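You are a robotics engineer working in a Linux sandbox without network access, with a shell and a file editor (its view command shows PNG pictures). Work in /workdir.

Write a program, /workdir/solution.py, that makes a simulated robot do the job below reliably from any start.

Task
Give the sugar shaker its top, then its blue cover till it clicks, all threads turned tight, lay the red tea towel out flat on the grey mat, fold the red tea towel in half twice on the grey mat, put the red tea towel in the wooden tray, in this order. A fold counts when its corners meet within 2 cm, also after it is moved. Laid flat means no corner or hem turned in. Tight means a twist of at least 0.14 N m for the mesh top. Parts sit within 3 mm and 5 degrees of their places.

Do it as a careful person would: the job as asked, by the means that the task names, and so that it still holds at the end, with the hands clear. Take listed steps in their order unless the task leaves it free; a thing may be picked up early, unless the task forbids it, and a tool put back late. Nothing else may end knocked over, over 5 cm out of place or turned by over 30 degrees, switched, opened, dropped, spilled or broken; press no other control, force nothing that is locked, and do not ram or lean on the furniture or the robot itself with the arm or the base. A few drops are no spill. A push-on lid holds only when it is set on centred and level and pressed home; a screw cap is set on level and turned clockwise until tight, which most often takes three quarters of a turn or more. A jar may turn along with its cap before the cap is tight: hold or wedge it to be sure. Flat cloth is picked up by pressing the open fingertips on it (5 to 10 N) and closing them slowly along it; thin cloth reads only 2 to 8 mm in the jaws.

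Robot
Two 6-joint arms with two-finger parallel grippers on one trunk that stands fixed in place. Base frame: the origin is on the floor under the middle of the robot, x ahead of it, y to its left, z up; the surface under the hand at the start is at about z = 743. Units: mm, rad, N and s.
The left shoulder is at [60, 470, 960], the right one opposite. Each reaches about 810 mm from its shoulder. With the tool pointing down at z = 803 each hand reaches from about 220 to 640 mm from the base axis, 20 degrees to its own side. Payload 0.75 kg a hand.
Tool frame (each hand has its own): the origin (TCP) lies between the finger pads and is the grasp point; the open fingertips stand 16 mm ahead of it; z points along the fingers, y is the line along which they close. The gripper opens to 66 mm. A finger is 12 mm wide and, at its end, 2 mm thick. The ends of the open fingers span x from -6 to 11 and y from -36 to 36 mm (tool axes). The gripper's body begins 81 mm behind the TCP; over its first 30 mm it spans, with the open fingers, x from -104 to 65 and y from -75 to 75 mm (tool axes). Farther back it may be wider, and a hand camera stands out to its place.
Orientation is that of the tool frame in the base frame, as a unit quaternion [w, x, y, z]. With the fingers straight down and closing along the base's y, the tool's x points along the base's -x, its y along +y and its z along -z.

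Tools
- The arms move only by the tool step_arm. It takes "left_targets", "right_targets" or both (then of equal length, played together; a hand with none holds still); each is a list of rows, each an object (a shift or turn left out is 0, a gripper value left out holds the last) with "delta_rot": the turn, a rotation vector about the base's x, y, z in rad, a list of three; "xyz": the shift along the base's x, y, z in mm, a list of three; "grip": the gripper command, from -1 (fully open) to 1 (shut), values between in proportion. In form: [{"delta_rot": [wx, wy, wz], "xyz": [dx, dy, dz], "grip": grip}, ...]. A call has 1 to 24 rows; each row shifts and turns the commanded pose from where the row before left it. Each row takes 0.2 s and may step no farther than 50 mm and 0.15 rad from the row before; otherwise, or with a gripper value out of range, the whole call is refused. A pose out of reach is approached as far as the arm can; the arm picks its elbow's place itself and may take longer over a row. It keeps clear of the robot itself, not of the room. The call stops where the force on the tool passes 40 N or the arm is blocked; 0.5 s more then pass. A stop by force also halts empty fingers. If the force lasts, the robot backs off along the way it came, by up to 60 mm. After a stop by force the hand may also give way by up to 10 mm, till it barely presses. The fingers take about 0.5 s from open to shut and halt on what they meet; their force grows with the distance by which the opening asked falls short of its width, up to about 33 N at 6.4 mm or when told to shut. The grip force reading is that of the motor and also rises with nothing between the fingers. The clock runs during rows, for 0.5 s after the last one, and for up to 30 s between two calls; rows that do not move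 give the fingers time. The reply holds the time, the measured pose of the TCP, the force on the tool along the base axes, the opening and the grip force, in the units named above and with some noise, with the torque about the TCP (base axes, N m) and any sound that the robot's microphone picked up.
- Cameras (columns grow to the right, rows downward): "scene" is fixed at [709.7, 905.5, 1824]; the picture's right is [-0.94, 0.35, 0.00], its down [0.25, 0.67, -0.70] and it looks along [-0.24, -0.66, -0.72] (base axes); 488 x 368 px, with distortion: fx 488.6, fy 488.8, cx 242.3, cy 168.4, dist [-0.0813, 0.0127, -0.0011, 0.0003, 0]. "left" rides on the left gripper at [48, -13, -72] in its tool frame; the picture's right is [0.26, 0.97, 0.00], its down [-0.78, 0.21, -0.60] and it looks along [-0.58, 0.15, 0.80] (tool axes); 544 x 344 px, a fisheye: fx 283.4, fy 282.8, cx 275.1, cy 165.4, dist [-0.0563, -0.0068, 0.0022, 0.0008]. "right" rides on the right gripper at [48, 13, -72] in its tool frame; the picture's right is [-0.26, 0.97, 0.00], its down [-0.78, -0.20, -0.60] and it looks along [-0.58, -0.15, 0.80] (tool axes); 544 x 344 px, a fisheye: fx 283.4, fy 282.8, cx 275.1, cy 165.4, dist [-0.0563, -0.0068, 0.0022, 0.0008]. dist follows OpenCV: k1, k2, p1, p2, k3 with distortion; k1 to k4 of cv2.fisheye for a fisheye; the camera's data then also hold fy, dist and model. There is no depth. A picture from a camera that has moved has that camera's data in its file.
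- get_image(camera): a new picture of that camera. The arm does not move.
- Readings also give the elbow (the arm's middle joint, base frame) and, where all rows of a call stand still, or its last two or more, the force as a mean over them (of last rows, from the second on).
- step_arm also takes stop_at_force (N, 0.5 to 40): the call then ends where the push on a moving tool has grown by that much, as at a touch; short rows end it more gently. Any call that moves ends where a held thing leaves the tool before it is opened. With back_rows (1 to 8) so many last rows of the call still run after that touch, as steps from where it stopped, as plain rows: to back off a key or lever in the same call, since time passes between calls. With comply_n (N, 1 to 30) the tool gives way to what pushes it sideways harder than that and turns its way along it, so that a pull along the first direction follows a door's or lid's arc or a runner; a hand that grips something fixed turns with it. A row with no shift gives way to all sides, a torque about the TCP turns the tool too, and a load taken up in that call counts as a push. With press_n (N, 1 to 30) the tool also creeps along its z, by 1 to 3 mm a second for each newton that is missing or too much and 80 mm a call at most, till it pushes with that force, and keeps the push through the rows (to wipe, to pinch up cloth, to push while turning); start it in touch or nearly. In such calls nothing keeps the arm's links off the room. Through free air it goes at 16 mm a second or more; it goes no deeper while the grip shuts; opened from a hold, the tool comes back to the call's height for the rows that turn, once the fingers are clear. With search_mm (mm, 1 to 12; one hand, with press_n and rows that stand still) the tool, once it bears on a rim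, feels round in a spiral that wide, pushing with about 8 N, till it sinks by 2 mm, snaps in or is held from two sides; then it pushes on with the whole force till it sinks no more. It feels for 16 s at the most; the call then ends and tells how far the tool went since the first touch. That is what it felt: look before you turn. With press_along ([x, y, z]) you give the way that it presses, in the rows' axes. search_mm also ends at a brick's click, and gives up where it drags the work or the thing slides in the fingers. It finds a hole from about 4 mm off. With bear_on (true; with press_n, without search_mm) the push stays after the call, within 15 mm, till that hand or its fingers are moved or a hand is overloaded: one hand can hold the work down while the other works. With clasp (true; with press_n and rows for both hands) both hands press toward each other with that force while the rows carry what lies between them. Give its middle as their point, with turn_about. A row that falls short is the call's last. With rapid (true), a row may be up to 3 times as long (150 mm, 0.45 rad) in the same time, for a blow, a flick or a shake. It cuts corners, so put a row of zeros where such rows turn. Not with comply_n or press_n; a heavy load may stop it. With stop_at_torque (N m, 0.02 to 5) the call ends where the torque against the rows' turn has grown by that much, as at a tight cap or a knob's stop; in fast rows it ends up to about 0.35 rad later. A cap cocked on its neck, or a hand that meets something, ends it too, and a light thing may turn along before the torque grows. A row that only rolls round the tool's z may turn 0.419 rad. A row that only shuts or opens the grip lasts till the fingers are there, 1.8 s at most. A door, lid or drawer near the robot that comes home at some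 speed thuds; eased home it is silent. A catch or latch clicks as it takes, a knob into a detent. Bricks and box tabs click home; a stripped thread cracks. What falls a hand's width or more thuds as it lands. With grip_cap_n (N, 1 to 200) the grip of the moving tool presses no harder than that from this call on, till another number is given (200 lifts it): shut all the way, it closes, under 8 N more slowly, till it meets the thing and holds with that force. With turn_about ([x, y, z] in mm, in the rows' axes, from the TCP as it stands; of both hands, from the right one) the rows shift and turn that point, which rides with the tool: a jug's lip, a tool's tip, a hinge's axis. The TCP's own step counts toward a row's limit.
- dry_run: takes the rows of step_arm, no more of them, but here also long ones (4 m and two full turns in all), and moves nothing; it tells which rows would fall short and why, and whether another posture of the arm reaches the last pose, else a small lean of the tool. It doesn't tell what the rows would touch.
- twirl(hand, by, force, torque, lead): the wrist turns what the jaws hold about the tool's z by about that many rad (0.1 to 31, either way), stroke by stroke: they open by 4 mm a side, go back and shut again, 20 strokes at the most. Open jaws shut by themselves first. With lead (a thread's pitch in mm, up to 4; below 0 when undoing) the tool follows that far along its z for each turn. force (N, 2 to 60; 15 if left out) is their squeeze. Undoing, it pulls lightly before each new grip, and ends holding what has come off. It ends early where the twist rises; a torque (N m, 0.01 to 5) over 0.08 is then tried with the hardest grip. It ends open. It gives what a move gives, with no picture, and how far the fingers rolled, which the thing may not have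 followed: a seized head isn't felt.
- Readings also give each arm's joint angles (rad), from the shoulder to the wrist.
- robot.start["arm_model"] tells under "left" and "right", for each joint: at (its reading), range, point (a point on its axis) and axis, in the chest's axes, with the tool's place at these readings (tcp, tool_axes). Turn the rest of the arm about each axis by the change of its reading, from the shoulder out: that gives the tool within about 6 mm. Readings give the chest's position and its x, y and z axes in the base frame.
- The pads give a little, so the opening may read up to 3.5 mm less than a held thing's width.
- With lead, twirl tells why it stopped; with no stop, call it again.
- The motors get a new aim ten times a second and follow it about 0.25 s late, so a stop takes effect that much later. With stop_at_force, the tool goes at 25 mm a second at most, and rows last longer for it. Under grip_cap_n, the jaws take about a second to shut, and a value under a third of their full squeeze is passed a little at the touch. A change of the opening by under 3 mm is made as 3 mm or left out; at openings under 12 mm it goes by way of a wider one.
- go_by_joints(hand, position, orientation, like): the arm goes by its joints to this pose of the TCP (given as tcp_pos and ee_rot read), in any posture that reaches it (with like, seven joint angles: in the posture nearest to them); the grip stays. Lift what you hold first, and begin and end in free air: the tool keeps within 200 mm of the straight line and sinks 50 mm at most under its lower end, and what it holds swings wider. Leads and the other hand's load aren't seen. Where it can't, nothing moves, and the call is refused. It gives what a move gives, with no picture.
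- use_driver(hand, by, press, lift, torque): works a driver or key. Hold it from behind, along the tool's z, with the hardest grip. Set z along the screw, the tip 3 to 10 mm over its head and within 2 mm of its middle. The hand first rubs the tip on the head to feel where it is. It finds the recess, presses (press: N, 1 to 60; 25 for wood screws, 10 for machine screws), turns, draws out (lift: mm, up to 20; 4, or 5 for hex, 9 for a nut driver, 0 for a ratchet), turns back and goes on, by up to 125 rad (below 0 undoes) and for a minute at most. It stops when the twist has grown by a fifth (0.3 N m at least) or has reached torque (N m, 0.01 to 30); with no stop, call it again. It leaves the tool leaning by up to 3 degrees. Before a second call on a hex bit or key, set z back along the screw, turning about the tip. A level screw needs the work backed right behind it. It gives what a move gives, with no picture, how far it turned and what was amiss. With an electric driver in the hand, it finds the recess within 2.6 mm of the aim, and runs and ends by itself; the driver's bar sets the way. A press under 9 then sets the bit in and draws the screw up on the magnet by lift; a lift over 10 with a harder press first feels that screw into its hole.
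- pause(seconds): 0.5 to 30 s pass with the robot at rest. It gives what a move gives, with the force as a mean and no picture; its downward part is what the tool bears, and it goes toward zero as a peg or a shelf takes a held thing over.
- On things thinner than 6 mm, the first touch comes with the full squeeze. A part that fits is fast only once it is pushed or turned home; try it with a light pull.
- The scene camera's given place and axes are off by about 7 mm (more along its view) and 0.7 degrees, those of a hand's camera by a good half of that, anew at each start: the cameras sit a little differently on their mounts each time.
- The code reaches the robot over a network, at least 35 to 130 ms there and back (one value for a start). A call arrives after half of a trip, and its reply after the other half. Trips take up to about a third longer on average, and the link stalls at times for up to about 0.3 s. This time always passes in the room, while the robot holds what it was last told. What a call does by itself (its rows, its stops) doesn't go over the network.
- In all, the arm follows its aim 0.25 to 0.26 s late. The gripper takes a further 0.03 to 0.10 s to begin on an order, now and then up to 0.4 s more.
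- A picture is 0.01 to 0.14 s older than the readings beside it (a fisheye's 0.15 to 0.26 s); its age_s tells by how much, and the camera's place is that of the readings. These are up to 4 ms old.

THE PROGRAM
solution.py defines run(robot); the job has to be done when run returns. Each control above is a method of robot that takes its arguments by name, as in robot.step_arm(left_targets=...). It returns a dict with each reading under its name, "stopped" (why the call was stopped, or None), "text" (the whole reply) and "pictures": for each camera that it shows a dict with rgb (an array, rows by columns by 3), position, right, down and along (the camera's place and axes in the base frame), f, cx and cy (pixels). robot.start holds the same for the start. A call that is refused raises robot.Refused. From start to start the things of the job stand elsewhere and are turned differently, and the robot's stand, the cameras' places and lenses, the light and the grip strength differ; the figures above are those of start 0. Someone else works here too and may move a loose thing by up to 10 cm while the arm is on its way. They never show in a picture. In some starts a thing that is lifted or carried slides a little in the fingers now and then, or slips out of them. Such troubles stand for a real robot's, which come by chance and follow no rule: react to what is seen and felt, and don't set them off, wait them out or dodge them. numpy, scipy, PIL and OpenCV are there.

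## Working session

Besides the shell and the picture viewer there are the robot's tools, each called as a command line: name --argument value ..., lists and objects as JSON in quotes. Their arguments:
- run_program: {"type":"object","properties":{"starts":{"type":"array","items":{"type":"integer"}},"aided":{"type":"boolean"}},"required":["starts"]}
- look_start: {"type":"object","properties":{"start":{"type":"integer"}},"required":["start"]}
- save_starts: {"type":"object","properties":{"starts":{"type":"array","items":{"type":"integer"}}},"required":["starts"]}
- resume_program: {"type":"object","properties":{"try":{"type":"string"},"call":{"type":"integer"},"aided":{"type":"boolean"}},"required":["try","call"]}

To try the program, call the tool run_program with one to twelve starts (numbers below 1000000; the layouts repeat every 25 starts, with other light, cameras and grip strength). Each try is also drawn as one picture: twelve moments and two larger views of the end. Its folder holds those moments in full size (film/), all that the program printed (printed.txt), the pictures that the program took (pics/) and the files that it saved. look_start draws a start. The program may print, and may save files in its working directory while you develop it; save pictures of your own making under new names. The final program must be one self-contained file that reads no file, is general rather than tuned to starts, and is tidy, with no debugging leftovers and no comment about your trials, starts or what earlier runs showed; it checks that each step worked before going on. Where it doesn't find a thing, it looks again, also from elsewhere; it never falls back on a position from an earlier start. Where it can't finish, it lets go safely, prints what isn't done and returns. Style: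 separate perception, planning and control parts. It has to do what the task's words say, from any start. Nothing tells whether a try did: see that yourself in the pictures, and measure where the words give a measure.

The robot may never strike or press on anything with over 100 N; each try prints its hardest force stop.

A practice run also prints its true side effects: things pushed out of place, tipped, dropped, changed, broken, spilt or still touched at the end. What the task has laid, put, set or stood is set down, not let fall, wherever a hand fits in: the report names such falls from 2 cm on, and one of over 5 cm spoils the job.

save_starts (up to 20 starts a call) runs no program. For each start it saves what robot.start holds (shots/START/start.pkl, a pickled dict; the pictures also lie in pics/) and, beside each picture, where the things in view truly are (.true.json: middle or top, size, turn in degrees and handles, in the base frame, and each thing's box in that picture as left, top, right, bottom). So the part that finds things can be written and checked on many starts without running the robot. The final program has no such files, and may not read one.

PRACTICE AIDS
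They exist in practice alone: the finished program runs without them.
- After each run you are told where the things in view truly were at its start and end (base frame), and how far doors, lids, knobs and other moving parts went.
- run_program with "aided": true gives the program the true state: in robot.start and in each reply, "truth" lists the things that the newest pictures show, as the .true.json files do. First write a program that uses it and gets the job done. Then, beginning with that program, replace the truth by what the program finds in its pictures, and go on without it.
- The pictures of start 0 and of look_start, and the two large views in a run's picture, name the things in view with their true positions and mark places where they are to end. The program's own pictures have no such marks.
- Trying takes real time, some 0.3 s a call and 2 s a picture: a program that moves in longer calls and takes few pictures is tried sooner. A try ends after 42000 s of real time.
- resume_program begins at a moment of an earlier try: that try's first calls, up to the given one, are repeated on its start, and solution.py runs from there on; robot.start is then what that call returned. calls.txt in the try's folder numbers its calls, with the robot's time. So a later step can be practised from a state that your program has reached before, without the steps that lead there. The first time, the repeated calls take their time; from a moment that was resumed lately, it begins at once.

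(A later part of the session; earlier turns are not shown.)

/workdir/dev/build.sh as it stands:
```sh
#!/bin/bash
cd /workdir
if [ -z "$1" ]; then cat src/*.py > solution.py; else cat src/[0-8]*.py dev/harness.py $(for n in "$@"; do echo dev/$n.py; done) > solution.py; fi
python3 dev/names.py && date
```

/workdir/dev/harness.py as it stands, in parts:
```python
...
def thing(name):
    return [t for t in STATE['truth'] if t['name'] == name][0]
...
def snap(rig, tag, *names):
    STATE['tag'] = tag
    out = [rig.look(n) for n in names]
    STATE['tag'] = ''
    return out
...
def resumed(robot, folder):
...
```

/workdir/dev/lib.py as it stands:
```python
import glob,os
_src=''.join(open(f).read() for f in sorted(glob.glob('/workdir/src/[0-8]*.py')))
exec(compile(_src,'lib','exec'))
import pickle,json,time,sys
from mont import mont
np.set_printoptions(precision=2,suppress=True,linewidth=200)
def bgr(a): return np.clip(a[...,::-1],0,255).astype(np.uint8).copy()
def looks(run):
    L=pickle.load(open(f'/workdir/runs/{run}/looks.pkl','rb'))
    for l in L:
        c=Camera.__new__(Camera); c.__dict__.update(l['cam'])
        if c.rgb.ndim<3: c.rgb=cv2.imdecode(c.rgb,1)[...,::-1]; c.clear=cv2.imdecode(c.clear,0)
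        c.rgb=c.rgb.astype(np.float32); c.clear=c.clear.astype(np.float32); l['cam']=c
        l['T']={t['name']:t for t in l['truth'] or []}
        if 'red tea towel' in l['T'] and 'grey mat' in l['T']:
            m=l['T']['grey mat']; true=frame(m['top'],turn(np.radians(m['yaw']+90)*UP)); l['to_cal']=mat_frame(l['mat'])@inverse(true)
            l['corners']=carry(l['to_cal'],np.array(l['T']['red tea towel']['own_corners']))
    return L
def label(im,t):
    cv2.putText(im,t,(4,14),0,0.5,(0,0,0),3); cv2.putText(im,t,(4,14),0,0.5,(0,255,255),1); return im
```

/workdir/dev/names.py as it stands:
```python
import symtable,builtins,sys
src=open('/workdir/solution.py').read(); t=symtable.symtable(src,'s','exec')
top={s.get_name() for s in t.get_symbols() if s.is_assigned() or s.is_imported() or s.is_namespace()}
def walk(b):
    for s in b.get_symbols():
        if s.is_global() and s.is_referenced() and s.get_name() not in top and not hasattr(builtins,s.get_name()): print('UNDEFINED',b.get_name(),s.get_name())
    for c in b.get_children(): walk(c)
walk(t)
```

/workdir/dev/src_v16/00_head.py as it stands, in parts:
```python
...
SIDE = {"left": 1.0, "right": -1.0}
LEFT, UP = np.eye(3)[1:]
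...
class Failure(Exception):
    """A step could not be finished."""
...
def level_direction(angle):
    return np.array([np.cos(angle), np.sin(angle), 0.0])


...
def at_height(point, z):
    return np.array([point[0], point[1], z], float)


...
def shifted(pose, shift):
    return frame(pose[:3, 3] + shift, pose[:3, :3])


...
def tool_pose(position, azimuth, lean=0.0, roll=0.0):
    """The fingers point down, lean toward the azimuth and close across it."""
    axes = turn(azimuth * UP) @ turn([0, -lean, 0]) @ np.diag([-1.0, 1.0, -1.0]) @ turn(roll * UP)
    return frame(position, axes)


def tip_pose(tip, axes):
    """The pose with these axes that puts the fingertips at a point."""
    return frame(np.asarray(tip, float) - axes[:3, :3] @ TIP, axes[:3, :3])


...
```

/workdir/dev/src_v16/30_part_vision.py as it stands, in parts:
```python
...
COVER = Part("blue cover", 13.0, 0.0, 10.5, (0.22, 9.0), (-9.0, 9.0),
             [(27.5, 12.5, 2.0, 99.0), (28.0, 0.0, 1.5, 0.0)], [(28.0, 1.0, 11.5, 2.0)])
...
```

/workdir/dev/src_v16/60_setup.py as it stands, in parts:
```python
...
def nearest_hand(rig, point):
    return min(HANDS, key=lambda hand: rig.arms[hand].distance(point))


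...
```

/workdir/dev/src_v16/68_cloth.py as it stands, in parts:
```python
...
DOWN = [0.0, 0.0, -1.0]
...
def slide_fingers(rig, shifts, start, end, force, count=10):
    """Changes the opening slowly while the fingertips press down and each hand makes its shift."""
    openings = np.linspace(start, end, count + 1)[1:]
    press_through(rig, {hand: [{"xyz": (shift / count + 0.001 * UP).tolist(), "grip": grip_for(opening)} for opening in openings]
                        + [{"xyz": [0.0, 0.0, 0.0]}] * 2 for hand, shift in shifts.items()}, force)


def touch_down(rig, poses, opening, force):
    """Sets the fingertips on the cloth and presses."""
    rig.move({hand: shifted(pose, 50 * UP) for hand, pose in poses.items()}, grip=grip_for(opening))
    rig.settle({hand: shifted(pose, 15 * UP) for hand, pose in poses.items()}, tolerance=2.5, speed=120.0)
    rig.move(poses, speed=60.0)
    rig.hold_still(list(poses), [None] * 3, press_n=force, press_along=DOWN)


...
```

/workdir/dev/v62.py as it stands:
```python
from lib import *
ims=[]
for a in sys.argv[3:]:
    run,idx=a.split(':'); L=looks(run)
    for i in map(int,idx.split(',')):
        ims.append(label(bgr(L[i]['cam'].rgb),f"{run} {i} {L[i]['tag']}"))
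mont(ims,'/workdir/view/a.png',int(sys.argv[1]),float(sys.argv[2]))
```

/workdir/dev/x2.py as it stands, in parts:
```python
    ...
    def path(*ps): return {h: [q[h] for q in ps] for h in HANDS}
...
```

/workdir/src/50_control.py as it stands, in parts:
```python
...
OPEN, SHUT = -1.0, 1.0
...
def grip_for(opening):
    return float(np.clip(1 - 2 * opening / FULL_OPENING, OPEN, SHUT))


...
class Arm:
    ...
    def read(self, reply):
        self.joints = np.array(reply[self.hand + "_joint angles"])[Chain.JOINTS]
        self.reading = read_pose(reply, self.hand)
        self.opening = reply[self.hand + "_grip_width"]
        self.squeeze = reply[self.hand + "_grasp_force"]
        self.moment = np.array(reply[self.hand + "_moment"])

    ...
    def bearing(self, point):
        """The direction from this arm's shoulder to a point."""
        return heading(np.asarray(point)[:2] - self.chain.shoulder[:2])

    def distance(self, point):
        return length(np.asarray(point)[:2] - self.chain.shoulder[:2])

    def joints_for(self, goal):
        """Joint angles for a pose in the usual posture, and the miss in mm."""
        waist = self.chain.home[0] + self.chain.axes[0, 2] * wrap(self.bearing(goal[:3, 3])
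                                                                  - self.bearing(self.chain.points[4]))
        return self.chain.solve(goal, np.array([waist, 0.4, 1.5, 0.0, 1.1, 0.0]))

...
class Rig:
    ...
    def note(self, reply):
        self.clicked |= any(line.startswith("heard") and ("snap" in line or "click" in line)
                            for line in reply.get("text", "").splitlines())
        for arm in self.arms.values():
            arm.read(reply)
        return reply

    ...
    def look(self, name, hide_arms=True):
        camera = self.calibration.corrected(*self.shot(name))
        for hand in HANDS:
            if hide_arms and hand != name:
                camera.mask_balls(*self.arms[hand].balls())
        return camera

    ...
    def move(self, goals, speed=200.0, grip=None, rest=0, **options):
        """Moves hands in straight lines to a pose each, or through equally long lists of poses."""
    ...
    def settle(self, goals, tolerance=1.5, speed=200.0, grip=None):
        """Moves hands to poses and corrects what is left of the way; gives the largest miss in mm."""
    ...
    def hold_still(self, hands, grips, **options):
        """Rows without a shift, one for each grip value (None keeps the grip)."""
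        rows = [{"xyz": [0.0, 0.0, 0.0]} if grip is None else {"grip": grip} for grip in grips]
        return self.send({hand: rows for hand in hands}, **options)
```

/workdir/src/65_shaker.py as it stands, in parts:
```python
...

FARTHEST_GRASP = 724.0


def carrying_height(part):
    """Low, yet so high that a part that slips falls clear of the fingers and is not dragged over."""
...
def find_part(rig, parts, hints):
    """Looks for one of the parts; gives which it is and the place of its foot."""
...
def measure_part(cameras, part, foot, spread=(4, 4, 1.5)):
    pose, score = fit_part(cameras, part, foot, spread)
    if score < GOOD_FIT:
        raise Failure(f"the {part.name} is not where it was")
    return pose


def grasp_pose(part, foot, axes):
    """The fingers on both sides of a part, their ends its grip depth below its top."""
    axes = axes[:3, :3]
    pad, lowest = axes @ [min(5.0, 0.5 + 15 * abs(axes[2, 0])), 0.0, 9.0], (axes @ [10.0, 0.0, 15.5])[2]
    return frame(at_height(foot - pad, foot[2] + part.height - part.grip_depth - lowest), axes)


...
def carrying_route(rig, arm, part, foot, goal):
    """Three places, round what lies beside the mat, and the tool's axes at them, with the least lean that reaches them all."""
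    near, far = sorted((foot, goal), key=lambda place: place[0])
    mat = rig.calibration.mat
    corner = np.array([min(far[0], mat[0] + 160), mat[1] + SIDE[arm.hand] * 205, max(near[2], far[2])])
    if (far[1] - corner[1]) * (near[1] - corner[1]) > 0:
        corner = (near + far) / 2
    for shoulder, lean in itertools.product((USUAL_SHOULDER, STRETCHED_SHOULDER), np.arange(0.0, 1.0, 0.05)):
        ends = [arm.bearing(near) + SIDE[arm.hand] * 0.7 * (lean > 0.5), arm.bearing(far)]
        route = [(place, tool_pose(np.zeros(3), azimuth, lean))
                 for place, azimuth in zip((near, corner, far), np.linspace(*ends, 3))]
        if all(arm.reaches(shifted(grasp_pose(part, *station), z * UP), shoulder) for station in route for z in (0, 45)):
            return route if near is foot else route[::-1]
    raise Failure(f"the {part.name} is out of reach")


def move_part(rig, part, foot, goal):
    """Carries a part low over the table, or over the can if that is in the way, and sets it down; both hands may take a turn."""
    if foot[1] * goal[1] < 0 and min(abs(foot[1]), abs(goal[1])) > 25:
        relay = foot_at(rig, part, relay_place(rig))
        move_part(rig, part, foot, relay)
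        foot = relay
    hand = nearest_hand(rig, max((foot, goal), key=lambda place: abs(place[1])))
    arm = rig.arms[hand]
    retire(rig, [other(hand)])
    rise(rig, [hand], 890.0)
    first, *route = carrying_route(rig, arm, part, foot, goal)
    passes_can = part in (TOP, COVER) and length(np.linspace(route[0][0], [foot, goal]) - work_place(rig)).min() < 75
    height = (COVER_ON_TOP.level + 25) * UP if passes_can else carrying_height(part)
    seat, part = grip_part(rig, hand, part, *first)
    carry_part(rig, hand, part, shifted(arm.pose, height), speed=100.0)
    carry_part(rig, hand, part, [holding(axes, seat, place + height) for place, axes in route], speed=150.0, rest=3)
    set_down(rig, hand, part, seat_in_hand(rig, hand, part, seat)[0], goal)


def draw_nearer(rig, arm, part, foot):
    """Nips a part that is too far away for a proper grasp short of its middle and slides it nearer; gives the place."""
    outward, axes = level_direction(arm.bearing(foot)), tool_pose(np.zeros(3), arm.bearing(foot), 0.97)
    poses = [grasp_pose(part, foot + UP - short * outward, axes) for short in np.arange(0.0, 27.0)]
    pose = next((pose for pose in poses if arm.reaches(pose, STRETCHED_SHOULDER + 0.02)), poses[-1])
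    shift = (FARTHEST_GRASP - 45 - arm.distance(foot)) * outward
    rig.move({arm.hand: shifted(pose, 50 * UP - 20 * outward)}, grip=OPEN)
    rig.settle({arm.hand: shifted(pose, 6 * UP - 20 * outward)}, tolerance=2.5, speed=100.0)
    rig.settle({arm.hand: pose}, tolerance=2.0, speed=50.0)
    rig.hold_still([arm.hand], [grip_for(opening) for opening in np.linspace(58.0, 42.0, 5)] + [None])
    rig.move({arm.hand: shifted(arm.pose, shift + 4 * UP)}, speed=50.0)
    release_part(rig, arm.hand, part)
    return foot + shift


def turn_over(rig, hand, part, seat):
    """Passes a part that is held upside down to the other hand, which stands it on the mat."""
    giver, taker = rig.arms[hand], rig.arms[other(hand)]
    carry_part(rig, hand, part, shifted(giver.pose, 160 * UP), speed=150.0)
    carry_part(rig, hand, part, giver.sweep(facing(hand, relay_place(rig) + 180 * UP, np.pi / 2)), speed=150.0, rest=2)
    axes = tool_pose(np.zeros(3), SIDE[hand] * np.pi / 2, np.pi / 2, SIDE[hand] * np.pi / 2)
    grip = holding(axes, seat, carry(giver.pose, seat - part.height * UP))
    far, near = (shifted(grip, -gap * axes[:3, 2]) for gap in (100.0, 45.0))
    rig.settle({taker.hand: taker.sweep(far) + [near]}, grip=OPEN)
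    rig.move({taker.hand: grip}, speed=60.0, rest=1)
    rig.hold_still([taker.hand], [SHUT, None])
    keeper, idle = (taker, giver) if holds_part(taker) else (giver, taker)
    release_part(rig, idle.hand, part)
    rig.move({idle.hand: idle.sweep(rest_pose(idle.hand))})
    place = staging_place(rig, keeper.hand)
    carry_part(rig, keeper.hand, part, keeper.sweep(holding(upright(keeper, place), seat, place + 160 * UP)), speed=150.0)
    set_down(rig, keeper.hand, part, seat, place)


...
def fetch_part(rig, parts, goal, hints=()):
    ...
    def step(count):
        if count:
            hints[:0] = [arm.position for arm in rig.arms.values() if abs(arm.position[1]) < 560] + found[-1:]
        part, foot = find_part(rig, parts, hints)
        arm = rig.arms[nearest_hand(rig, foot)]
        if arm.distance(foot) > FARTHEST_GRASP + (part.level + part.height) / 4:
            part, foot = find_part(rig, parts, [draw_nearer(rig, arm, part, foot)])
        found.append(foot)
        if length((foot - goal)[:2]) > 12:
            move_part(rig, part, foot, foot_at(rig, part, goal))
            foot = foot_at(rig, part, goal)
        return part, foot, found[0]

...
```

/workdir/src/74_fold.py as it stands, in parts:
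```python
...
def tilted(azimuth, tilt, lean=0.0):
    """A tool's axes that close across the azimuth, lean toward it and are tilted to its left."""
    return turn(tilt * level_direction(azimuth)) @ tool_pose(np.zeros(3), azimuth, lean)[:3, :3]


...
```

```bash
cd /workdir; sed 's/can \[.*| cover/cover/; s/| towel.*//' runs/128*/log.txt | cut -c1-230 | head -70
```

```text
[1 222s]    . pause {'seconds': 0.5} [] 0.7s l p[690.1, 336.1, 898.0] F[0.5, -1.1, -3.6] M[0.0, -0.13, -0.02] w65.7 g0.0 r p[334.5, -597.5, 996.6] F[-3.3, 2.7, -0.8] M[0.01, -0.05, -0.05] w65.4 g0.1 
[1 222s] cal [444.4  42.8   0. ] [  4.3   2.   -3.5 -25.2   2.2  18. ] [ 13.8   4.5  -9.4 -22.5  -9.6   6.7] [ 2.3 -0.9  2.8] [  1.4   6.8 -10.2]
[2 225s]    . step_arm  [9] 1.4s l p[632.5, 423.7, 956.8] F[-11.6, -0.1, -2.6] M[-0.05, -0.18, 0.07] w65.7 g0.0 
[3 225s] look 0 left find_part cover [804, 362, 746] y-56 t0 
[4 227s]    . step_arm  [7] 1.3s l p[620.8, 339.5, 955.3] F[-10.8, 3.8, -2.9] M[-0.1, -0.2, -0.01] w65.7 g0.0 
[5 227s] look 1 left find_part cover [804, 362, 746] y-56 t0 
[6 230s]    . step_arm  [6] 1.4s l p[762.8, 376.5, 805.1] F[-10.3, 0.0, 4.1] M[0.08, 0.14, -0.03] w65.7 g0.0 
[7 231s]    . step_arm  [4] 1.0s l p[768.1, 376.2, 768.4] F[-8.9, -0.3, 4.2] M[0.05, 0.17, -0.05] w65.7 g0.0 
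[8 232s]    . step_arm  [3] 0.8s l p[767.5, 376.2, 767.4] F[7.5, 0.1, -2.9] M[-0.03, 0.1, 0.02] w65.7 g0.0 
[9 234s]    . step_arm  [4] 1.2s l p[783.4, 370.9, 757.5] F[-13.2, 0.3, 4.2] M[0.02, -0.19, 0.03] w65.7 g0.1 
[10 235s]    . step_arm  [3] 0.8s l p[785.9, 370.6, 760.8] F[-13.1, 0.8, 3.7] M[0.0, -0.18, -0.01] w65.7 g0.0 
[11 237s]    . step_arm  [6] 1.4s l p[786.1, 370.5, 761.0] F[-5.8, 0.8, 2.2] M[0.02, 0.17, -0.01] w41.8 g0.0 
[12 239s]    . step_arm  [8] 1.5s l p[713.3, 381.8, 761.4] F[8.6, -1.4, -4.8] M[-0.01, 0.22, 0.03] w41.8 g0.0 
[13 240s]    . step_arm  [1] 0.6s l p[712.8, 380.6, 761.5] F[7.0, -1.1, -5.9] M[-0.04, -0.13, 0.05] w65.7 g0.2 
[14 242s]    . step_arm  [4] 0.9s l p[682.2, 386.2, 783.3] F[8.0, -0.3, -4.7] M[0.05, 0.2, -0.01] w65.7 g0.1 
[15 242s] look 2 left x cover [820, 361, 746] y-56 t0 
[15 242s] >> < release_part [692.8 381.  772. ][0.14, 0.829, 1.573, 0.087, -0.227, -0.077][820.0, 361.0, 746.0]
[16 242s] look 3 left x cover [820, 361, 746] y-56 t0 
[16 242s] >> < draw_nearer [692.8 381.  772. ][0.14, 0.829, 1.573, 0.087, -0.227, -0.077][820.0, 361.0, 746.0]
[17 244s]    . step_arm  [3] 0.8s l p[668.8, 384.9, 894.7] F[7.5, -0.1, -3.5] M[0.06, -0.15, 0.0] w65.7 g0.1 
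[18 247s]    . step_arm  [12] 1.8s l p[633.4, 415.7, 947.6] F[-12.5, 0.5, -2.9] M[-0.06, -0.15, 0.03] w65.7 g0.2 
[19 247s] look 4 left find_part cover [820, 361, 746] y-56 t0 
[20 249s]    . step_arm  [7] 1.2s l p[628.1, 361.8, 946.5] F[-12.2, 2.8, -2.7] M[-0.1, -0.09, -0.01] w65.7 g0.1 
[21 249s] look 5 left find_part cover [820, 361, 746] y-56 t0 
[21 249s] >> < move_part FAILED the blue cover is out of reach
[21 249s] >> PRINT Setback: the blue cover is out of reach
[22 252s]    . step_arm  [8] 1.7s l p[582.6, 381.9, 936.1] F[13.0, -2.9, 0.3] M[-0.08, -0.05, 0.01] w65.7 g0.0 
[23 252s] look 6 left find_part cover [820, 361, 746] y-56 t0 
[24 254s]    . step_arm  [7] 1.2s l p[578.0, 359.9, 938.1] F[7.4, -1.7, -0.9] M[0.08, 0.0, 0.0] w65.7 g0.0 
[25 254s] look 7 left find_part cover [820, 361, 746] y-56 t0 
[26 257s]    . step_arm  [8] 1.5s l p[760.3, 376.0, 809.0] F[-10.8, 0.3, 2.6] M[0.04, 0.13, -0.04] w65.7 g0.1 
[27 259s]    . step_arm  [5] 1.1s l p[770.0, 374.9, 767.5] F[-10.1, 0.2, 3.1] M[0.01, 0.19, -0.02] w65.7 g0.0 
[28 260s]    . step_arm  [3] 0.8s l p[765.3, 375.1, 763.2] F[11.9, -1.3, -5.6] M[-0.03, 0.13, 0.03] w65.7 g0.1 
[29 261s]    . step_arm  [3] 0.9s l p[766.6, 374.0, 765.5] F[-0.9, 0.4, -4.1] M[-0.05, -0.18, 0.0] w65.7 g0.0 
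[30 263s]    . step_arm  [4] 0.9s l p[787.8, 370.0, 765.9] F[-13.5, 1.7, 4.0] M[-0.01, -0.16, -0.05] w65.7 g0.0 
[31 264s]    . step_arm  [3] 0.8s l p[787.0, 370.8, 762.4] F[-9.0, 0.6, 2.4] M[0.0, -0.1, -0.02] w65.7 g0.0 
[32 266s]    . step_arm  [6] 1.4s l p[786.9, 370.9, 762.1] F[-7.3, 0.9, 2.6] M[-0.02, -0.2, -0.03] w41.8 g0.0 
[33 269s]    . step_arm  [8] 1.4s l p[706.5, 383.5, 762.5] F[9.3, -0.7, -5.1] M[0.01, 0.19, 0.05] w41.8 g0.0 
[34 270s]    . step_arm  [1] 0.6s l p[706.1, 383.5, 762.8] F[6.3, -1.2, -4.9] M[-0.03, -0.15, -0.02] w65.7 g0.1 
[35 271s]    . step_arm  [4] 1.0s l p[675.4, 388.0, 784.7] F[8.1, -1.0, -4.7] M[0.03, 0.18, 0.06] w65.7 g0.0 
[36 271s] look 8 left x cover [820, 361, 746] y-56 t0 
[36 271s] >> < release_part [686.  382.6 773.3][0.134, 0.81, 1.607, 0.024, -0.237, -0.016][820.0, 361.0, 746.0]
[37 271s] look 9 left x cover [820, 361, 746] y-56 t0 
[37 271s] >> < draw_nearer [686.  382.6 773.3][0.134, 0.81, 1.607, 0.024, -0.237, -0.016][820.0, 361.0, 746.0]
[38 273s]    . step_arm  [3] 0.9s l p[679.4, 385.9, 891.3] F[-0.9, 0.3, -4.1] M[-0.02, -0.07, 0.03] w65.7 g0.2 
[39 276s]    . step_arm  [12] 2.0s l p[633.2, 415.3, 950.1] F[-13.2, 1.3, -2.1] M[-0.06, -0.16, 0.03] w65.7 g0.1 
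[40 276s] look 10 left find_part cover [820, 361, 746] y-56 t0 
[41 278s]    . step_arm  [7] 1.2s l p[627.5, 361.2, 945.9] F[-3.6, 0.7, 1.7] M[-0.01, 0.15, -0.02] w65.7 g0.1 
[42 278s] look 11 left find_part cover [820, 361, 746] y-56 t0 
[42 278s] >> < move_part FAILED the blue cover is out of reach
[42 278s] >> PRINT Setback: the blue cover is out of reach
[43 281s]    . step_arm  [8] 1.7s l p[580.6, 382.6, 938.3] F[13.4, -2.6, -0.2] M[-0.07, -0.15, -0.02] w65.7 g0.0 
[44 281s] look 12 left find_part cover [820, 361, 746] y-56 t0 
[45 284s]    . step_arm  [7] 1.2s l p[579.0, 359.5, 940.7] F[-12.0, 3.4, -3.0] M[0.02, -0.22, -0.03] w65.7 g0.1 
[46 284s] look 13 left find_part cover [820, 361, 746] y-56 t0 
[47 287s]    . step_arm  [9] 1.9s l p[765.0, 372.8, 805.2] F[-9.4, 1.8, 2.5] M[0.04, 0.16, 0.01] w65.7 g0.0 
[48 288s]    . step_arm  [4] 0.9s l p[765.2, 374.6, 767.0] F[-9.1, 1.5, 3.6] M[0.03, 0.19, -0.02] w65.7 g0.1 
[49 290s]    . step_arm  [5] 1.0s l p[785.5, 372.2, 759.4] F[-12.4, 1.4, 4.4] M[0.0, -0.16, -0.01] w65.7 g0.1 
[50 293s]    . step_arm  [6] 1.7s l p[786.8, 371.4, 759.9] F[-4.3, -0.2, 2.3] M[-0.01, -0.17, 0.0] w41.8 g0.0 
[51 295s]    . step_arm  [8] 1.5s l p[706.2, 385.1, 760.4] F[9.3, -1.2, -4.7] M[0.01, 0.19, 0.03] w41.8 g0.0 
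[52 296s]    . step_arm  [1] 0.8s l p[706.0, 386.2, 761.2] F[7.0, -0.6, -6.1] M[0.0, -0.12, -0.02] w65.7 g0.2 
[53 298s]    . step_arm  [4] 0.9s l p[675.2, 390.8, 782.1] F[8.3, -0.5, -5.0] M[0.0, 0.2, 0.0] w65.7 g0.1 
[54 298s] look 14 left x cover [820, 361, 746] y-56 t0 
[54 298s] >> < release_part [685.8 385.4 770.7][0.129, 0.815, 1.609, 0.016, -0.246, -0.01][820.0, 361.0, 746.0]
[55 298s] look 15 left x cover [820, 361, 746] y-56 t0 
[55 298s] >> < draw_nearer [685.8 385.4 770.7][0.129, 0.815, 1.609, 0.016, -0.246, -0.01][820.0, 361.0, 746.0]
[56 299s]    . step_arm  [3] 0.9s l p[677.4, 388.5, 890.7] F[-0.3, 0.1, -4.0] M[-0.04, -0.12, -0.01] w65.7 g0.0 
[57 303s]    . step_arm  [12] 1.9s l p[638.6, 413.3, 955.2] F[3.4, 0.0, 2.8] M[0.02, 0.17, -0.02] w65.7 g0.0 
[58 303s] look 16 left find_part cover [820, 361, 746] y-56 t0 
[59 305s]    . step_arm  [7] 1.2s l p[624.2, 361.9, 940.7] F[11.2, -2.0, 3.0] M[0.0, 0.19, -0.04] w65.7 g0.1 
```

```bash
cd /workdir && cat > dev/d1.py <<'E'
LIMIT = 900
def experiment(robot):
    rig = resumed(robot, '125_start362'); arm = rig.arms['left']; hand = 'left'
    def st(tag): snap(rig, tag, hand); note('>>', tag, arm.tip - foot, arm.joints.round(3).tolist(), thing('blue cover')['centre'], thing('blue cover')['tilt'])
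    for lean, tilt, opening, short, force in ((0.9, 0.0, 0.0, 14, 6), (0.9, 0.2, 44.0, 14, 6), (0.75, 0.0, 0.0, 20, 5)):
        part, foot = find_part(rig, [COVER], [np.array([800., 360, 740])])
        out, axes = level_direction(arm.bearing(foot)), tilted(arm.bearing(foot), tilt, lean)
        pose = tip_pose(foot + (part.height + 4) * UP - short * out, axes)
        pose = shifted(pose, -np.sign(axes[2, 1]) * opening / 2 * axes[:, 1])
        touch_down(rig, {hand: pose}, opening, force); rig.hold_still([hand], [None] * 5, press_n=force, press_along=DOWN); st('down')
        for k in range(3):
            slide_fingers(rig, {hand: -8 * out}, opening, opening, force, 4); st('slid')
        rig.move({hand: shifted(arm.pose, 50 * UP)}); st('up')
        if thing('blue cover')['centre'][0] < 795: break
E
dev/build.sh hooks hooks2 d1
```

```text
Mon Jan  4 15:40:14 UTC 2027
```

resume_program --try "125_start362" --call 147 --aided true

```text
start 362: the program ran to its end; ended at 303 s after 72 calls; force stops 0; side effects: none; picture: runs/129_start362/film.png
truly, at the start (base frame, mm): shaker can middle [699.0, -238.0, 781.0], turned -120.0 degrees; mesh top middle [630.0, -412.0, 750.0], turned -67.0 degrees; blue cover middle [736.0, 317.0, 746.0], turned -56.0 degrees; red tea towel middle [428.0, 441.0, 762.0], its own corners [[390.0, 416.0, 742.0], [424.0, 328.0, 741.0], [496.0, 342.0, 770.0], [512.0, 543.0, 741.0]], 26% lying open; grey mat top [443.0, 40.0, 743.0], turned -90.0 degrees; linen tray top [407.0, -376.0, 745.0], turned -85.0 degrees; wooden tray middle [407.0, -376.0, 752.0], turned -85.0 degrees; tea towel middle [68.0, 1048.0, 913.0], its own corners [[-46.0, 881.0, 911.0], [-41.0, 883.0, 913.0], [-43.0, 890.0,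 914.0], [-42.0, 894.0, 916.0]], 26% lying open
truly, at the end (base frame, mm): shaker can middle [324.0, -6.0, 784.0], turned -159.0 degrees; mesh top middle [324.0, -6.0, 825.0], turned 120.0 degrees; blue cover middle [815.0, 365.0, 746.0], turned -47.0 degrees; red tea towel middle [428.0, 441.0, 762.0], its own corners [[390.0, 416.0, 742.0], [424.0, 328.0, 741.0], [496.0, 342.0, 770.0], [512.0, 543.0, 741.0]], 26% lying open; grey mat top [443.0, 40.0, 743.0], turned -90.0 degrees; linen tray top [407.0, -376.0, 745.0], turned -85.0 degrees; wooden tray middle [407.0, -376.0, 752.0], turned -85.0 degrees
```

```bash
cd /workdir; grep -v "] look" runs/129*/log.txt | sed "s/, 'press_along.*\]}//" | cut -c1-250 | head -70
```

```text
[1 222s]    . pause {'seconds': 0.5} [] 0.7s l p[690.1, 336.1, 898.0] F[0.5, -1.1, -3.6] M[0.0, -0.13, -0.02] w65.7 g0.0 r p[334.5, -597.5, 996.6] F[-3.3, 2.7, -0.8] M[0.01, -0.05, -0.05] w65.4 g0.1 
[1 222s] cal [444.4  42.8   0. ] [  4.3   2.   -3.5 -25.2   2.2  18. ] [ 13.8   4.5  -9.4 -22.5  -9.6   6.7] [ 2.3 -0.9  2.8] [  1.4   6.8 -10.2]
[2 225s]    . step_arm  [9] 1.6s l p[632.7, 423.5, 957.1] F[-11.6, -0.1, -2.6] M[-0.05, -0.18, 0.07] w65.7 g0.0 
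[4 227s]    . step_arm  [7] 1.2s l p[621.0, 339.4, 954.1] F[-2.8, 1.7, 0.0] M[-0.05, 0.0, 0.0] w65.7 g0.0 
[6 230s]    . step_arm  [6] 1.5s l p[778.6, 373.8, 812.1] F[-11.6, 0.6, 3.6] M[0.09, 0.12, -0.02] w0.0 g19.6 
[7 231s]    . step_arm  [4] 0.9s l p[783.2, 373.4, 784.3] F[-12.1, 1.9, 3.9] M[-0.01, 0.18, -0.01] w0.0 g19.8 
[8 232s]    . step_arm  [2] 0.8s l p[782.4, 372.0, 770.7] F[-9.3, 0.9, 2.7] M[0.06, 0.2, -0.03] w0.0 g19.6 
[9 233s]    . step_arm {'press_n': 6 [3] 1.6s l p[784.7, 371.1, 770.3] F[-11.3, 1.3, 6.7] M[0.04, 0.14, 0.0] w0.0 g20.1 
[10 235s]    . step_arm {'press_n': 6 [5] 2.0s l p[786.9, 371.0, 770.1] F[-3.5, -0.4, 6.2] M[0.06, 0.13, -0.02] w0.0 g19.3 
[11 236s]    . pause {'seconds': 0.5} [] 1.3s l p[786.9, 371.0, 770.1] F[-3.3, 0.3, 6.5] M[0.03, 0.1, -0.01] w0.0 g19.5 r p[334.5, -597.5, 996.6] F[-2.6, 1.0, -1.0] M[-0.03, -0.05, -0.03] w65.4 g0.1 
[12 236s] >> down [-8.1  0.7 18.4] [0.133, 1.194, 0.808, 0.035, 0.211, -0.03] [804.0, 362.0, 746.0] 0
[13 238s]    . step_arm {'press_n': 6 [6] 2.3s l p[782.8, 371.4, 769.8] F[10.5, -1.1, 8.5] M[0.05, 0.12, -0.01] w0.0 g19.8 
[14 239s]    . pause {'seconds': 0.5} [] 1.4s l p[782.8, 371.4, 769.8] F[9.9, -0.9, 8.4] M[0.05, 0.1, -0.03] w0.0 g19.9 r p[334.5, -597.5, 996.6] F[-3.5, 2.5, -1.6] M[-0.01, -0.02, -0.01] w65.4 g0.1 
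[15 239s] >> slid [-12.    0.8  18.3] [0.133, 1.171, 0.867, 0.047, 0.155, -0.04] [804.0, 362.0, 746.0] 0
[16 241s]    . step_arm {'press_n': 6 [6] 2.1s l p[776.0, 372.5, 769.7] F[10.4, -1.6, 8.7] M[0.06, 0.09, -0.04] w0.0 g19.9 
[17 242s]    . pause {'seconds': 0.5} [] 1.1s l p[776.0, 372.5, 769.7] F[11.2, -1.3, 8.8] M[0.03, 0.04, -0.02] w0.0 g19.7 r p[334.5, -597.5, 996.6] F[-2.9, 1.7, 0.3] M[-0.02, -0.04, -0.01] w65.4 g0.0 
[18 242s] >> slid [-18.7   1.7  18.2] [0.133, 1.14, 0.937, 0.063, 0.113, -0.058] [804.0, 362.0, 747.0] 0
[19 244s]    . step_arm {'press_n': 6 [6] 1.8s l p[763.3, 374.0, 757.4] F[7.7, -0.4, 3.2] M[0.06, 0.13, -0.01] w0.0 g20.4 
[20 246s]    . pause {'seconds': 0.5} [] 0.9s l p[763.3, 374.0, 757.4] F[6.5, 0.0, 3.0] M[0.05, 0.13, -0.01] w0.0 g19.4 r p[334.5, -597.6, 996.5] F[-3.4, 2.1, -0.6] M[-0.04, -0.05, -0.05] w65.4 g0.0 
[21 246s] >> slid [-31.7   3.1   5.7] [0.134, 1.121, 1.012, 0.089, 0.084, -0.084] [805.0, 362.0, 746.0] 0
[22 247s]    . step_arm  [3] 0.8s l p[760.9, 374.3, 806.0] F[11.9, -1.0, -3.8] M[-0.03, -0.14, -0.02] w0.0 g19.9 
[23 248s]    . pause {'seconds': 0.5} [] 0.7s l p[760.5, 374.3, 805.5] F[9.9, -1.7, -4.6] M[-0.07, -0.19, 0.0] w0.0 g19.6 r p[334.5, -597.6, 996.5] F[-2.7, 1.9, 0.0] M[-0.04, -0.04, -0.02] w65.4 g0.0 
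[24 248s] >> up [-34.6   4.   53.6] [0.133, 1.007, 1.054, 0.042, 0.176, -0.035] [805.0, 362.0, 746.0] 0
[25 250s]    . step_arm  [3] 0.8s l p[765.2, 372.5, 892.7] F[-0.5, 0.4, -3.7] M[-0.03, -0.11, -0.02] w0.0 g20.0 
[26 252s]    . step_arm  [10] 1.6s l p[633.1, 422.1, 961.0] F[2.4, -0.4, -2.2] M[-0.03, -0.17, 0.05] w66.1 g0.0 
[28 255s]    . step_arm  [7] 1.2s l p[620.8, 340.4, 953.8] F[-12.4, 3.4, -1.8] M[-0.11, -0.15, -0.02] w66.1 g0.0 
[30 257s]    . step_arm  [6] 1.2s l p[777.1, 349.0, 812.8] F[-10.4, 3.2, 2.7] M[0.04, 0.14, 0.07] w44.1 g0.1 
[31 258s]    . step_arm  [4] 0.9s l p[779.7, 348.0, 777.9] F[-9.3, 3.7, 3.6] M[0.06, 0.13, 0.08] w44.1 g0.2 
[32 260s]    . step_arm  [2] 0.9s l p[779.1, 345.9, 764.6] F[-6.0, 1.2, 5.6] M[0.02, 0.12, 0.14] w44.1 g0.2 
[33 261s]    . step_arm {'press_n': 6 [3] 1.4s l p[781.1, 345.7, 764.1] F[-6.6, 1.3, 7.1] M[0.11, 0.05, 0.14] w44.1 g0.7 
[34 262s]    . step_arm {'press_n': 6 [5] 1.5s l p[782.0, 345.2, 764.1] F[2.5, -0.9, 4.1] M[0.11, 0.11, 0.12] w44.1 g0.6 left hand out of reach, approached as far as the arm can: row 4 (row 4: joint 2 at its end (1 is at the shoulder); short by 0.0 m
[35 263s]    . pause {'seconds': 0.5} [] 1.2s l p[782.0, 345.2, 764.0] F[2.6, -0.4, 5.6] M[0.16, 0.07, 0.1] w44.1 g0.5 r p[334.5, -597.6, 996.5] F[-3.3, 2.0, -0.5] M[0.02, -0.07, -0.03] w65.4 g0.1 
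[36 263s] >> down [-13.2 -22.4  13.5] [0.22, 1.218, 0.785, -0.71, 0.276, 0.579] [805.0, 362.0, 746.0] 0
[37 265s]    . step_arm {'press_n': 6 [6] 2.2s l p[778.2, 345.9, 763.2] F[1.5, -2.0, 11.4] M[0.38, -0.02, 0.11] w44.5 g1.6 
[38 267s]    . pause {'seconds': 0.5} [] 1.2s l p[778.2, 345.9, 763.2] F[2.3, -1.1, 9.8] M[0.42, -0.07, 0.09] w44.5 g1.0 r p[334.5, -597.6, 996.5] F[-2.6, 2.0, -1.3] M[0.04, -0.03, -0.01] w65.4 g0.0 
[39 267s] >> slid [-16.8 -22.   12.9] [0.22, 1.197, 0.843, -0.86, 0.236, 0.719] [805.0, 362.0, 746.0] 0
[40 269s]    . step_arm {'press_n': 6 [6] 2.0s l p[771.6, 347.8, 763.1] F[5.3, -1.2, 8.6] M[0.38, -0.08, 0.15] w44.5 g1.1 
[41 270s]    . pause {'seconds': 0.5} [] 1.2s l p[771.5, 347.8, 763.1] F[4.9, -2.4, 8.3] M[0.37, -0.07, 0.14] w44.5 g1.2 r p[334.5, -597.6, 996.5] F[-3.3, 2.4, -0.5] M[-0.03, -0.05, 0.03] w65.4 g0.0 
[42 270s] >> slid [-23.4 -20.3  12.9] [0.22, 1.166, 0.915, -1.025, 0.211, 0.885] [805.0, 362.0, 747.0] 0
[43 272s]    . step_arm {'press_n': 6 [6] 2.0s l p[763.9, 349.9, 760.2] F[2.9, -1.6, 9.3] M[-0.22, 0.05, 0.09] w43.3 g0.0 
[44 273s]    . pause {'seconds': 0.5} [] 0.8s l p[763.9, 349.9, 760.2] F[1.6, -0.6, 10.0] M[-0.21, 0.05, 0.06] w43.3 g0.1 r p[334.5, -597.6, 996.5] F[-2.8, 2.1, -0.5] M[-0.01, -0.08, -0.01] w65.4 g0.1 
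[45 273s] >> slid [-30.9 -18.4  10. ] [0.22, 1.14, 0.979, -1.192, 0.194, 1.091] [804.0, 362.0, 746.0] 0
[46 274s]    . step_arm  [3] 0.9s l p[753.2, 351.3, 796.4] F[7.9, -3.5, -5.9] M[-0.03, -0.11, -0.17] w44.1 g0.1 
[47 276s]    . pause {'seconds': 0.5} [] 0.7s l p[752.2, 351.4, 795.8] F[8.5, -3.2, -5.9] M[-0.06, -0.13, -0.12] w44.1 g0.0 r p[334.5, -597.6, 996.5] F[-3.4, 1.9, -0.6] M[-0.01, -0.03, -0.01] w65.4 g0.0 
[48 276s] >> up [-43.  -16.5  45.1] [0.218, 1.018, 1.077, -0.899, 0.22, 0.782] [804.0, 362.0, 746.0] 0
[49 277s]    . step_arm  [3] 0.9s l p[756.0, 350.2, 887.0] F[-0.1, 0.2, -3.5] M[-0.01, -0.08, -0.09] w44.1 g0.1 
[50 280s]    . step_arm  [11] 1.9s l p[638.8, 428.5, 964.8] F[-11.4, -0.5, -2.7] M[-0.01, -0.19, 0.03] w66.1 g0.0 
[52 282s]    . step_arm  [7] 1.4s l p[621.2, 339.0, 951.6] F[-11.7, 3.4, -2.9] M[-0.07, -0.15, -0.02] w66.1 g0.1 
[54 284s]    . step_arm  [6] 1.4s l p[770.2, 373.2, 810.0] F[-12.6, 1.1, 1.3] M[0.0, 0.14, 0.03] w0.0 g21.4 
[55 286s]    . step_arm  [3] 0.9s l p[778.2, 370.6, 786.6] F[-6.2, 0.4, 2.2] M[0.03, 0.19, -0.01] w0.0 g20.1 
[56 286s]    . step_arm  [2] 0.9s l p[777.6, 371.6, 771.1] F[-14.0, 1.7, 4.9] M[0.02, 0.2, 0.02] w0.0 g20.3 
[57 288s]    . step_arm {'press_n': 5 [3] 1.9s l p[779.3, 371.5, 771.4] F[-4.9, -0.1, 4.6] M[0.02, 0.19, 0.0] w0.0 g20.3 
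[58 289s]    . step_arm {'press_n': 5 [5] 2.1s l p[780.2, 371.4, 771.1] F[-0.2, 0.5, 4.8] M[0.0, 0.22, 0.01] w0.0 g20.7 left hand out of reach, approached as far as the arm can: row 4 (row 4: joint 2 at its end (1 is at the shoulder); short by 0.0 mm
[59 290s]    . pause {'seconds': 0.5} [] 1.2s l p[780.2, 371.4, 771.1] F[-0.1, 0.5, 4.4] M[0.01, 0.22, 0.0] w0.0 g20.4 r p[334.5, -597.6, 996.5] F[-3.1, 1.3, -1.5] M[0.02, -0.05, 0.0] w65.4 g0.0 
[60 290s] >> down [-16.1   2.6  17.9] [0.133, 1.222, 0.66, 0.021, 0.49, -0.012] [807.0, 362.0, 746.0] 0
[61 292s]    . step_arm {'press_n': 5 [6] 2.1s l p[775.0, 372.4, 771.4] F[3.9, -1.5, 9.7] M[0.03, 0.04, -0.03] w0.0 g21.0 
[62 294s]    . pause {'seconds': 0.5} [] 1.1s l p[775.0, 372.4, 771.4] F[4.7, -0.6, 9.6] M[0.04, 0.02, 0.01] w0.0 g20.3 r p[334.5, -597.6, 996.5] F[-2.7, 1.7, -0.5] M[0.0, -0.07, -0.03] w65.4 g0.1 
[63 294s] >> slid [-21.1   3.2  18.4] [0.133, 1.18, 0.756, 0.021, 0.421, -0.012] [803.0, 363.0, 757.0] 23
[64 296s]    . step_arm {'press_n': 5 [6] 2.0s l p[765.0, 373.7, 765.3] F[10.0, -1.9, 7.4] M[0.06, 0.08, -0.02] w0.0 g20.6 
[65 297s]    . pause {'seconds': 0.5} [] 1.1s l p[764.9, 373.7, 765.2] F[9.7, -1.0, 7.3] M[0.04, 0.07, -0.01] w0.0 g20.3 r p[334.5, -597.6, 996.5] F[-3.0, 2.1, -1.0] M[-0.01, -0.09, -0.06] w65.4 g0.0 
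[66 297s] >> slid [-31.3   4.3  12.1] [0.133, 1.145, 0.845, 0.023, 0.379, -0.014] [794.0, 364.0, 765.0] 49
[67 299s]    . step_arm {'press_n': 5 [6] 1.4s l p[758.8, 374.8, 758.4] F[7.6, -1.0, 5.7] M[0.08, 0.02, 0.02] w0.0 g20.4 
[68 300s]    . pause {'seconds': 0.5} [] 0.7s l p[758.8, 374.8, 758.4] F[8.1, -0.8, 5.4] M[0.04, -0.04, -0.01] w0.0 g20.4 r p[334.5, -597.7, 996.5] F[-2.9, 2.0, -1.3] M[-0.02, -0.07, 0.0] w65.4 g0.0 
[69 300s] >> slid [-37.3   5.2   5.4] [0.133, 1.127, 0.911, 0.026, 0.321, -0.019] [815.0, 365.0, 746.0] 0
[70 301s]    . step_arm  [3] 0.8s l p[754.9, 375.5, 802.9] F[9.4, -1.7, -3.1] M[0.0, -0.17, 0.01] w0.0 g20.6 
[71 302s]    . pause {'seconds': 0.5} [] 0.7s l p[754.7, 375.6, 803.0] F[13.0, -0.6, -3.3] M[-0.03, -0.14, 0.06] w0.0 g20.3 r p[334.5, -597.7, 996.5] F[-2.8, 1.7, 0.1] M[0.0, -0.04, -0.02] w65.4 g0.1 
[72 302s] >> up [-41.6   6.5  49.8] [0.133, 1.026, 0.942, 0.021, 0.419, -0.012] [815.0, 365.0, 746.0] 0
```

```bash
cd /workdir && cp dev/src_v16/50_control.py src/ && python3 - <<'E'
import sys,re; sys.path.insert(0,'dev'); from ed import sub
f='src/65_shaker.py'
s=open(f).read()
a=s.index('def draw_nearer'); b=s.index('def turn_over')
s=s[:a]+s[b:]
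s=s.replace('FARTHEST_GRASP = 724.0\n\n\n','')
a=s.index('        arm = rig.arms[nearest_hand(rig, foot)]\n        if arm.distance(foot) > FARTHEST'); b=s.index('        found.append(foot)')
s=s[:a]+s[b:]
a=s.index('    for shoulder, lean in'); b=s.index('def move_part')
s=s[:a]+'''    for lean in np.arange(0.0, 1.0, 0.05):
        ends = [arm.bearing(near) + SIDE[arm.hand] * 0.7 * (lean > 0.5), arm.bearing(far)]
        route = [(place, tool_pose(np.zeros(3), azimuth, lean))
                 for place, azimuth in zip((near, corner, far), np.linspace(*ends, 3))]
        poses = [shifted(grasp_pose(part, *station), z * UP) for station in route for z in (0, 45)]
        if all(map(arm.reaches, poses)):
            break
    if max(arm.joints_for(pose)[1] for pose in poses) > 12:
        raise Failure(f"the {part.name} is out of reach")
    return route if near is foot else route[::-1]


'''+s[b:]
open(f,'w').write(s)
E
diff src/65_shaker.py dev/src_v16/65_shaker.py; cat > dev/d1.py <<'E'
LIMIT = 900
def experiment(robot):
    rig = resumed(robot, '125_start362'); arm = rig.arms['left']; hand = 'left'
    def st(tag): snap(rig, tag, hand); note('>>', tag, arm.tip - foot, arm.joints.round(3).tolist(), thing('blue cover')['centre'], thing('blue cover')['tilt'], arm.opening)
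    part, foot = find_part(rig, [COVER], [np.array([800., 360, 740])])
    out, axes = level_direction(arm.bearing(foot)), tool_pose(np.zeros(3), arm.bearing(foot), 1.0)
    pose = grasp_pose(part, foot - 12 * out, axes)
    rig.move({hand: shifted(pose, 50 * UP - 20 * out)}, grip=OPEN)
    rig.settle({hand: shifted(pose, 6 * UP - 20 * out)}, tolerance=2.5, speed=100.0)
    foot = at_height(measure_part([rig.look(hand)], part, foot)[:3, 3], foot[2]); note('>>', foot)
    pose = grasp_pose(part, foot - 11 * out, axes)
    rig.settle({hand: pose}, tolerance=1.0, speed=50.0); st('there')
    for o in (60, 56, 52, 48):
        rig.hold_still([hand], [grip_for(o)]); st('closing')
    rig.move({hand: shifted(arm.pose, -50 * out + 4 * UP)}, speed=50.0); st('drawn')
E
dev/build.sh hooks hooks2 d1
```

```text
163c163
<     for lean in np.arange(0.0, 1.0, 0.05):
---
>     for lean in np.arange(0.0, 1.15, 0.05):
167,172c167,169
<         poses = [shifted(grasp_pose(part, *station), z * UP) for station in route for z in (0, 45)]
<         if all(map(arm.reaches, poses)):
<             break
<     if max(arm.joints_for(pose)[1] for pose in poses) > 12:
<         raise Failure(f"the {part.name} is out of reach")
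<     return route if near is foot else route[::-1]
---
>         if all(arm.reaches(shifted(grasp_pose(part, *station), z * UP)) for station in route for z in (0, 45)):
>             return route if near is foot else route[::-1]
>     raise Failure(f"the {part.name} is out of reach")
432c429
< def click_on_cover(rig, base, foot, hints):
---
> def click_on_cover(rig, base, foot):
436c433
<         cover = fetch_part(rig, [COVER], staging_place(rig, hand), hints)[1]
---
>         cover = fetch_part(rig, [COVER], staging_place(rig, hand))[1]
464,467d460
<     def staged(count):
<         """Where a setback may have left a loose part."""
<         return [staging_place(rig, hand) for hand in HANDS] if count else []
< 
469,470c462,464
<         top = persist(rig, lambda count: screw_on_top(rig, *shaker([CAN, TOP_ON_CAN], can, count), staged(count)[::-1] + [home]), 8)
<         persist(rig, lambda count: click_on_cover(rig, *shaker([TOP_ON_CAN, COVER_ON_TOP], top, count), staged(count)), 8)
---
>         top = persist(rig, lambda count: screw_on_top(rig, *shaker([CAN, TOP_ON_CAN], can, count),
>                                                       [staging_place(rig, hand) for hand in HANDS[::-1] if count] + [home]), 8)
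>         persist(rig, lambda count: click_on_cover(rig, *shaker([TOP_ON_CAN, COVER_ON_TOP], top, count)), 8)
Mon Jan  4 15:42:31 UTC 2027
```

resume_program --try "125_start362" --call 147 --aided true

```text
start 362: the program ran to its end; ended at 252 s after 30 calls; force stops 0; side effects: none; picture: runs/130_start362/film.png
truly, at the start (base frame, mm): shaker can middle [699.0, -238.0, 781.0], turned -120.0 degrees; mesh top middle [630.0, -412.0, 750.0], turned -67.0 degrees; blue cover middle [736.0, 317.0, 746.0], turned -56.0 degrees; red tea towel middle [428.0, 441.0, 762.0], its own corners [[390.0, 416.0, 742.0], [424.0, 328.0, 741.0], [496.0, 342.0, 770.0], [512.0, 543.0, 741.0]], 26% lying open; grey mat top [443.0, 40.0, 743.0], turned -90.0 degrees; linen tray top [407.0, -376.0, 745.0], turned -85.0 degrees; wooden tray middle [407.0, -376.0, 752.0], turned -85.0 degrees; tea towel middle [68.0, 1048.0, 913.0], its own corners [[-46.0, 881.0, 911.0], [-41.0, 883.0, 913.0], [-43.0, 890.0, 914.0], [-42.0, 894.0, 916.0]], 26% lying open
truly, at the end (base frame, mm): shaker can middle [324.0, -6.0, 784.0], turned -159.0 degrees; mesh top middle [324.0, -6.0, 825.0], turned 120.0 degrees; blue cover middle [804.0, 362.0, 746.0], turned -56.0 degrees; red tea towel middle [428.0, 441.0, 762.0], its own corners [[390.0, 416.0, 742.0], [424.0, 328.0, 741.0], [496.0, 342.0, 770.0], [512.0, 543.0, 741.0]], 26% lying open; grey mat top [443.0, 40.0, 743.0], turned -90.0 degrees; linen tray top [407.0, -376.0, 745.0], turned -85.0 degrees; wooden tray middle [407.0, -376.0, 752.0], turned -85.0 degrees
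```

```bash
cd /workdir; grep -v "] look\|pause" runs/130*/log.txt | sed "s/, 'press_along.*\]}//" | cut -c1-250 | head -70; cd dev; python3 v62.py 2 1.3 130_start362:3,4,5,6
```

```text
[1 222s] cal [444.4  42.8   0. ] [  4.3   2.   -3.5 -25.2   2.2  18. ] [ 13.8   4.5  -9.4 -22.5  -9.6   6.7] [ 2.3 -0.9  2.8] [  1.4   6.8 -10.2]
[2 225s]    . step_arm  [9] 1.4s l p[632.7, 423.5, 957.1] F[-11.6, -0.1, -2.6] M[-0.05, -0.18, 0.07] w65.7 g0.0 
[4 227s]    . step_arm  [7] 1.3s l p[620.3, 339.9, 954.0] F[-10.7, 3.8, -2.8] M[-0.1, -0.2, -0.01] w65.7 g0.0 
[6 229s]    . step_arm  [6] 1.3s l p[765.1, 375.5, 803.4] F[-10.3, 0.7, 3.6] M[0.07, 0.08, -0.03] w65.7 g0.0 
[7 231s]    . step_arm  [4] 0.9s l p[772.1, 375.3, 767.7] F[-10.5, 0.3, 4.4] M[-0.01, 0.11, -0.01] w65.7 g0.0 
[8 232s]    . step_arm  [3] 0.8s l p[767.6, 376.3, 760.8] F[11.9, -2.5, -6.3] M[-0.01, 0.2, 0.03] w65.7 g0.0 
[9 233s]    . step_arm  [3] 1.1s l p[768.0, 375.7, 765.4] F[-0.7, -0.3, -4.1] M[-0.04, -0.17, 0.03] w65.7 g0.0 
[10 233s] >> [808.5 364.7 740. ]
[11 235s]    . step_arm  [5] 1.1s l p[799.3, 368.3, 779.0] F[-14.9, 0.3, 3.5] M[-0.01, -0.16, -0.01] w65.7 g0.2 
[12 237s]    . step_arm  [4] 0.9s l p[794.8, 369.4, 769.7] F[10.3, -1.3, -2.7] M[-0.03, 0.21, 0.0] w65.7 g0.0 
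[13 238s]    . step_arm  [3] 0.8s l p[796.4, 368.6, 773.5] F[7.0, -1.0, -3.9] M[0.0, 0.19, 0.01] w65.7 g0.2 
[14 240s]    . step_arm  [4] 0.9s l p[796.9, 367.7, 776.2] F[3.7, -0.9, -3.3] M[-0.02, -0.18, 0.0] w65.7 g0.0 
[15 240s] >> there [-0.7 -1.2 25.5] [0.136, 1.216, 0.792, 0.033, 0.112, -0.031] [804.0, 362.0, 746.0] 0 65.7
[16 241s]    . step_arm  [1] 0.6s l p[797.0, 368.9, 776.3] F[3.4, -0.6, -4.0] M[-0.07, -0.18, 0.0] w60.0 g0.2 
[18 242s] >> closing [-0.5  0.  25.6] [0.136, 1.216, 0.792, 0.003, 0.11, -0.005] [804.0, 362.0, 746.0] 0 60.0
[19 243s]    . step_arm  [1] 0.5s l p[796.8, 368.7, 776.0] F[2.5, -0.7, -3.8] M[0.02, -0.19, 0.0] w55.9 g0.0 
[21 244s] >> closing [-0.7 -0.2 25.4] [0.136, 1.216, 0.792, 0.01, 0.112, -0.012] [804.0, 362.0, 746.0] 0 55.9
[22 245s]    . step_arm  [1] 0.5s l p[797.2, 368.2, 776.9] F[15.9, -1.8, -5.0] M[0.07, 0.18, -0.06] w52.1 g0.1 
[24 246s] >> closing [-0.3 -0.7 26.3] [0.136, 1.216, 0.792, 0.021, 0.106, -0.023] [804.0, 362.0, 746.0] 0 52.1
[25 248s]    . step_arm  [1] 0.6s l p[797.1, 368.0, 776.7] F[3.0, -1.6, -4.5] M[0.03, -0.14, -0.04] w47.9 g0.1 
[27 249s] >> closing [-0.4 -0.9 26. ] [0.136, 1.216, 0.792, 0.042, 0.108, -0.047] [804.0, 362.0, 746.0] 0 47.9
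[28 251s]    . step_arm  [5] 1.1s l p[745.8, 376.4, 776.9] F[10.3, -1.8, -5.3] M[0.0, 0.16, 0.04] w47.9 g0.0 
[30 252s] >> drawn [-52.    6.5  26.3] [0.136, 1.016, 1.227, 0.002, -0.124, -0.005] [804.0, 362.0, 746.0] 0 47.9
```

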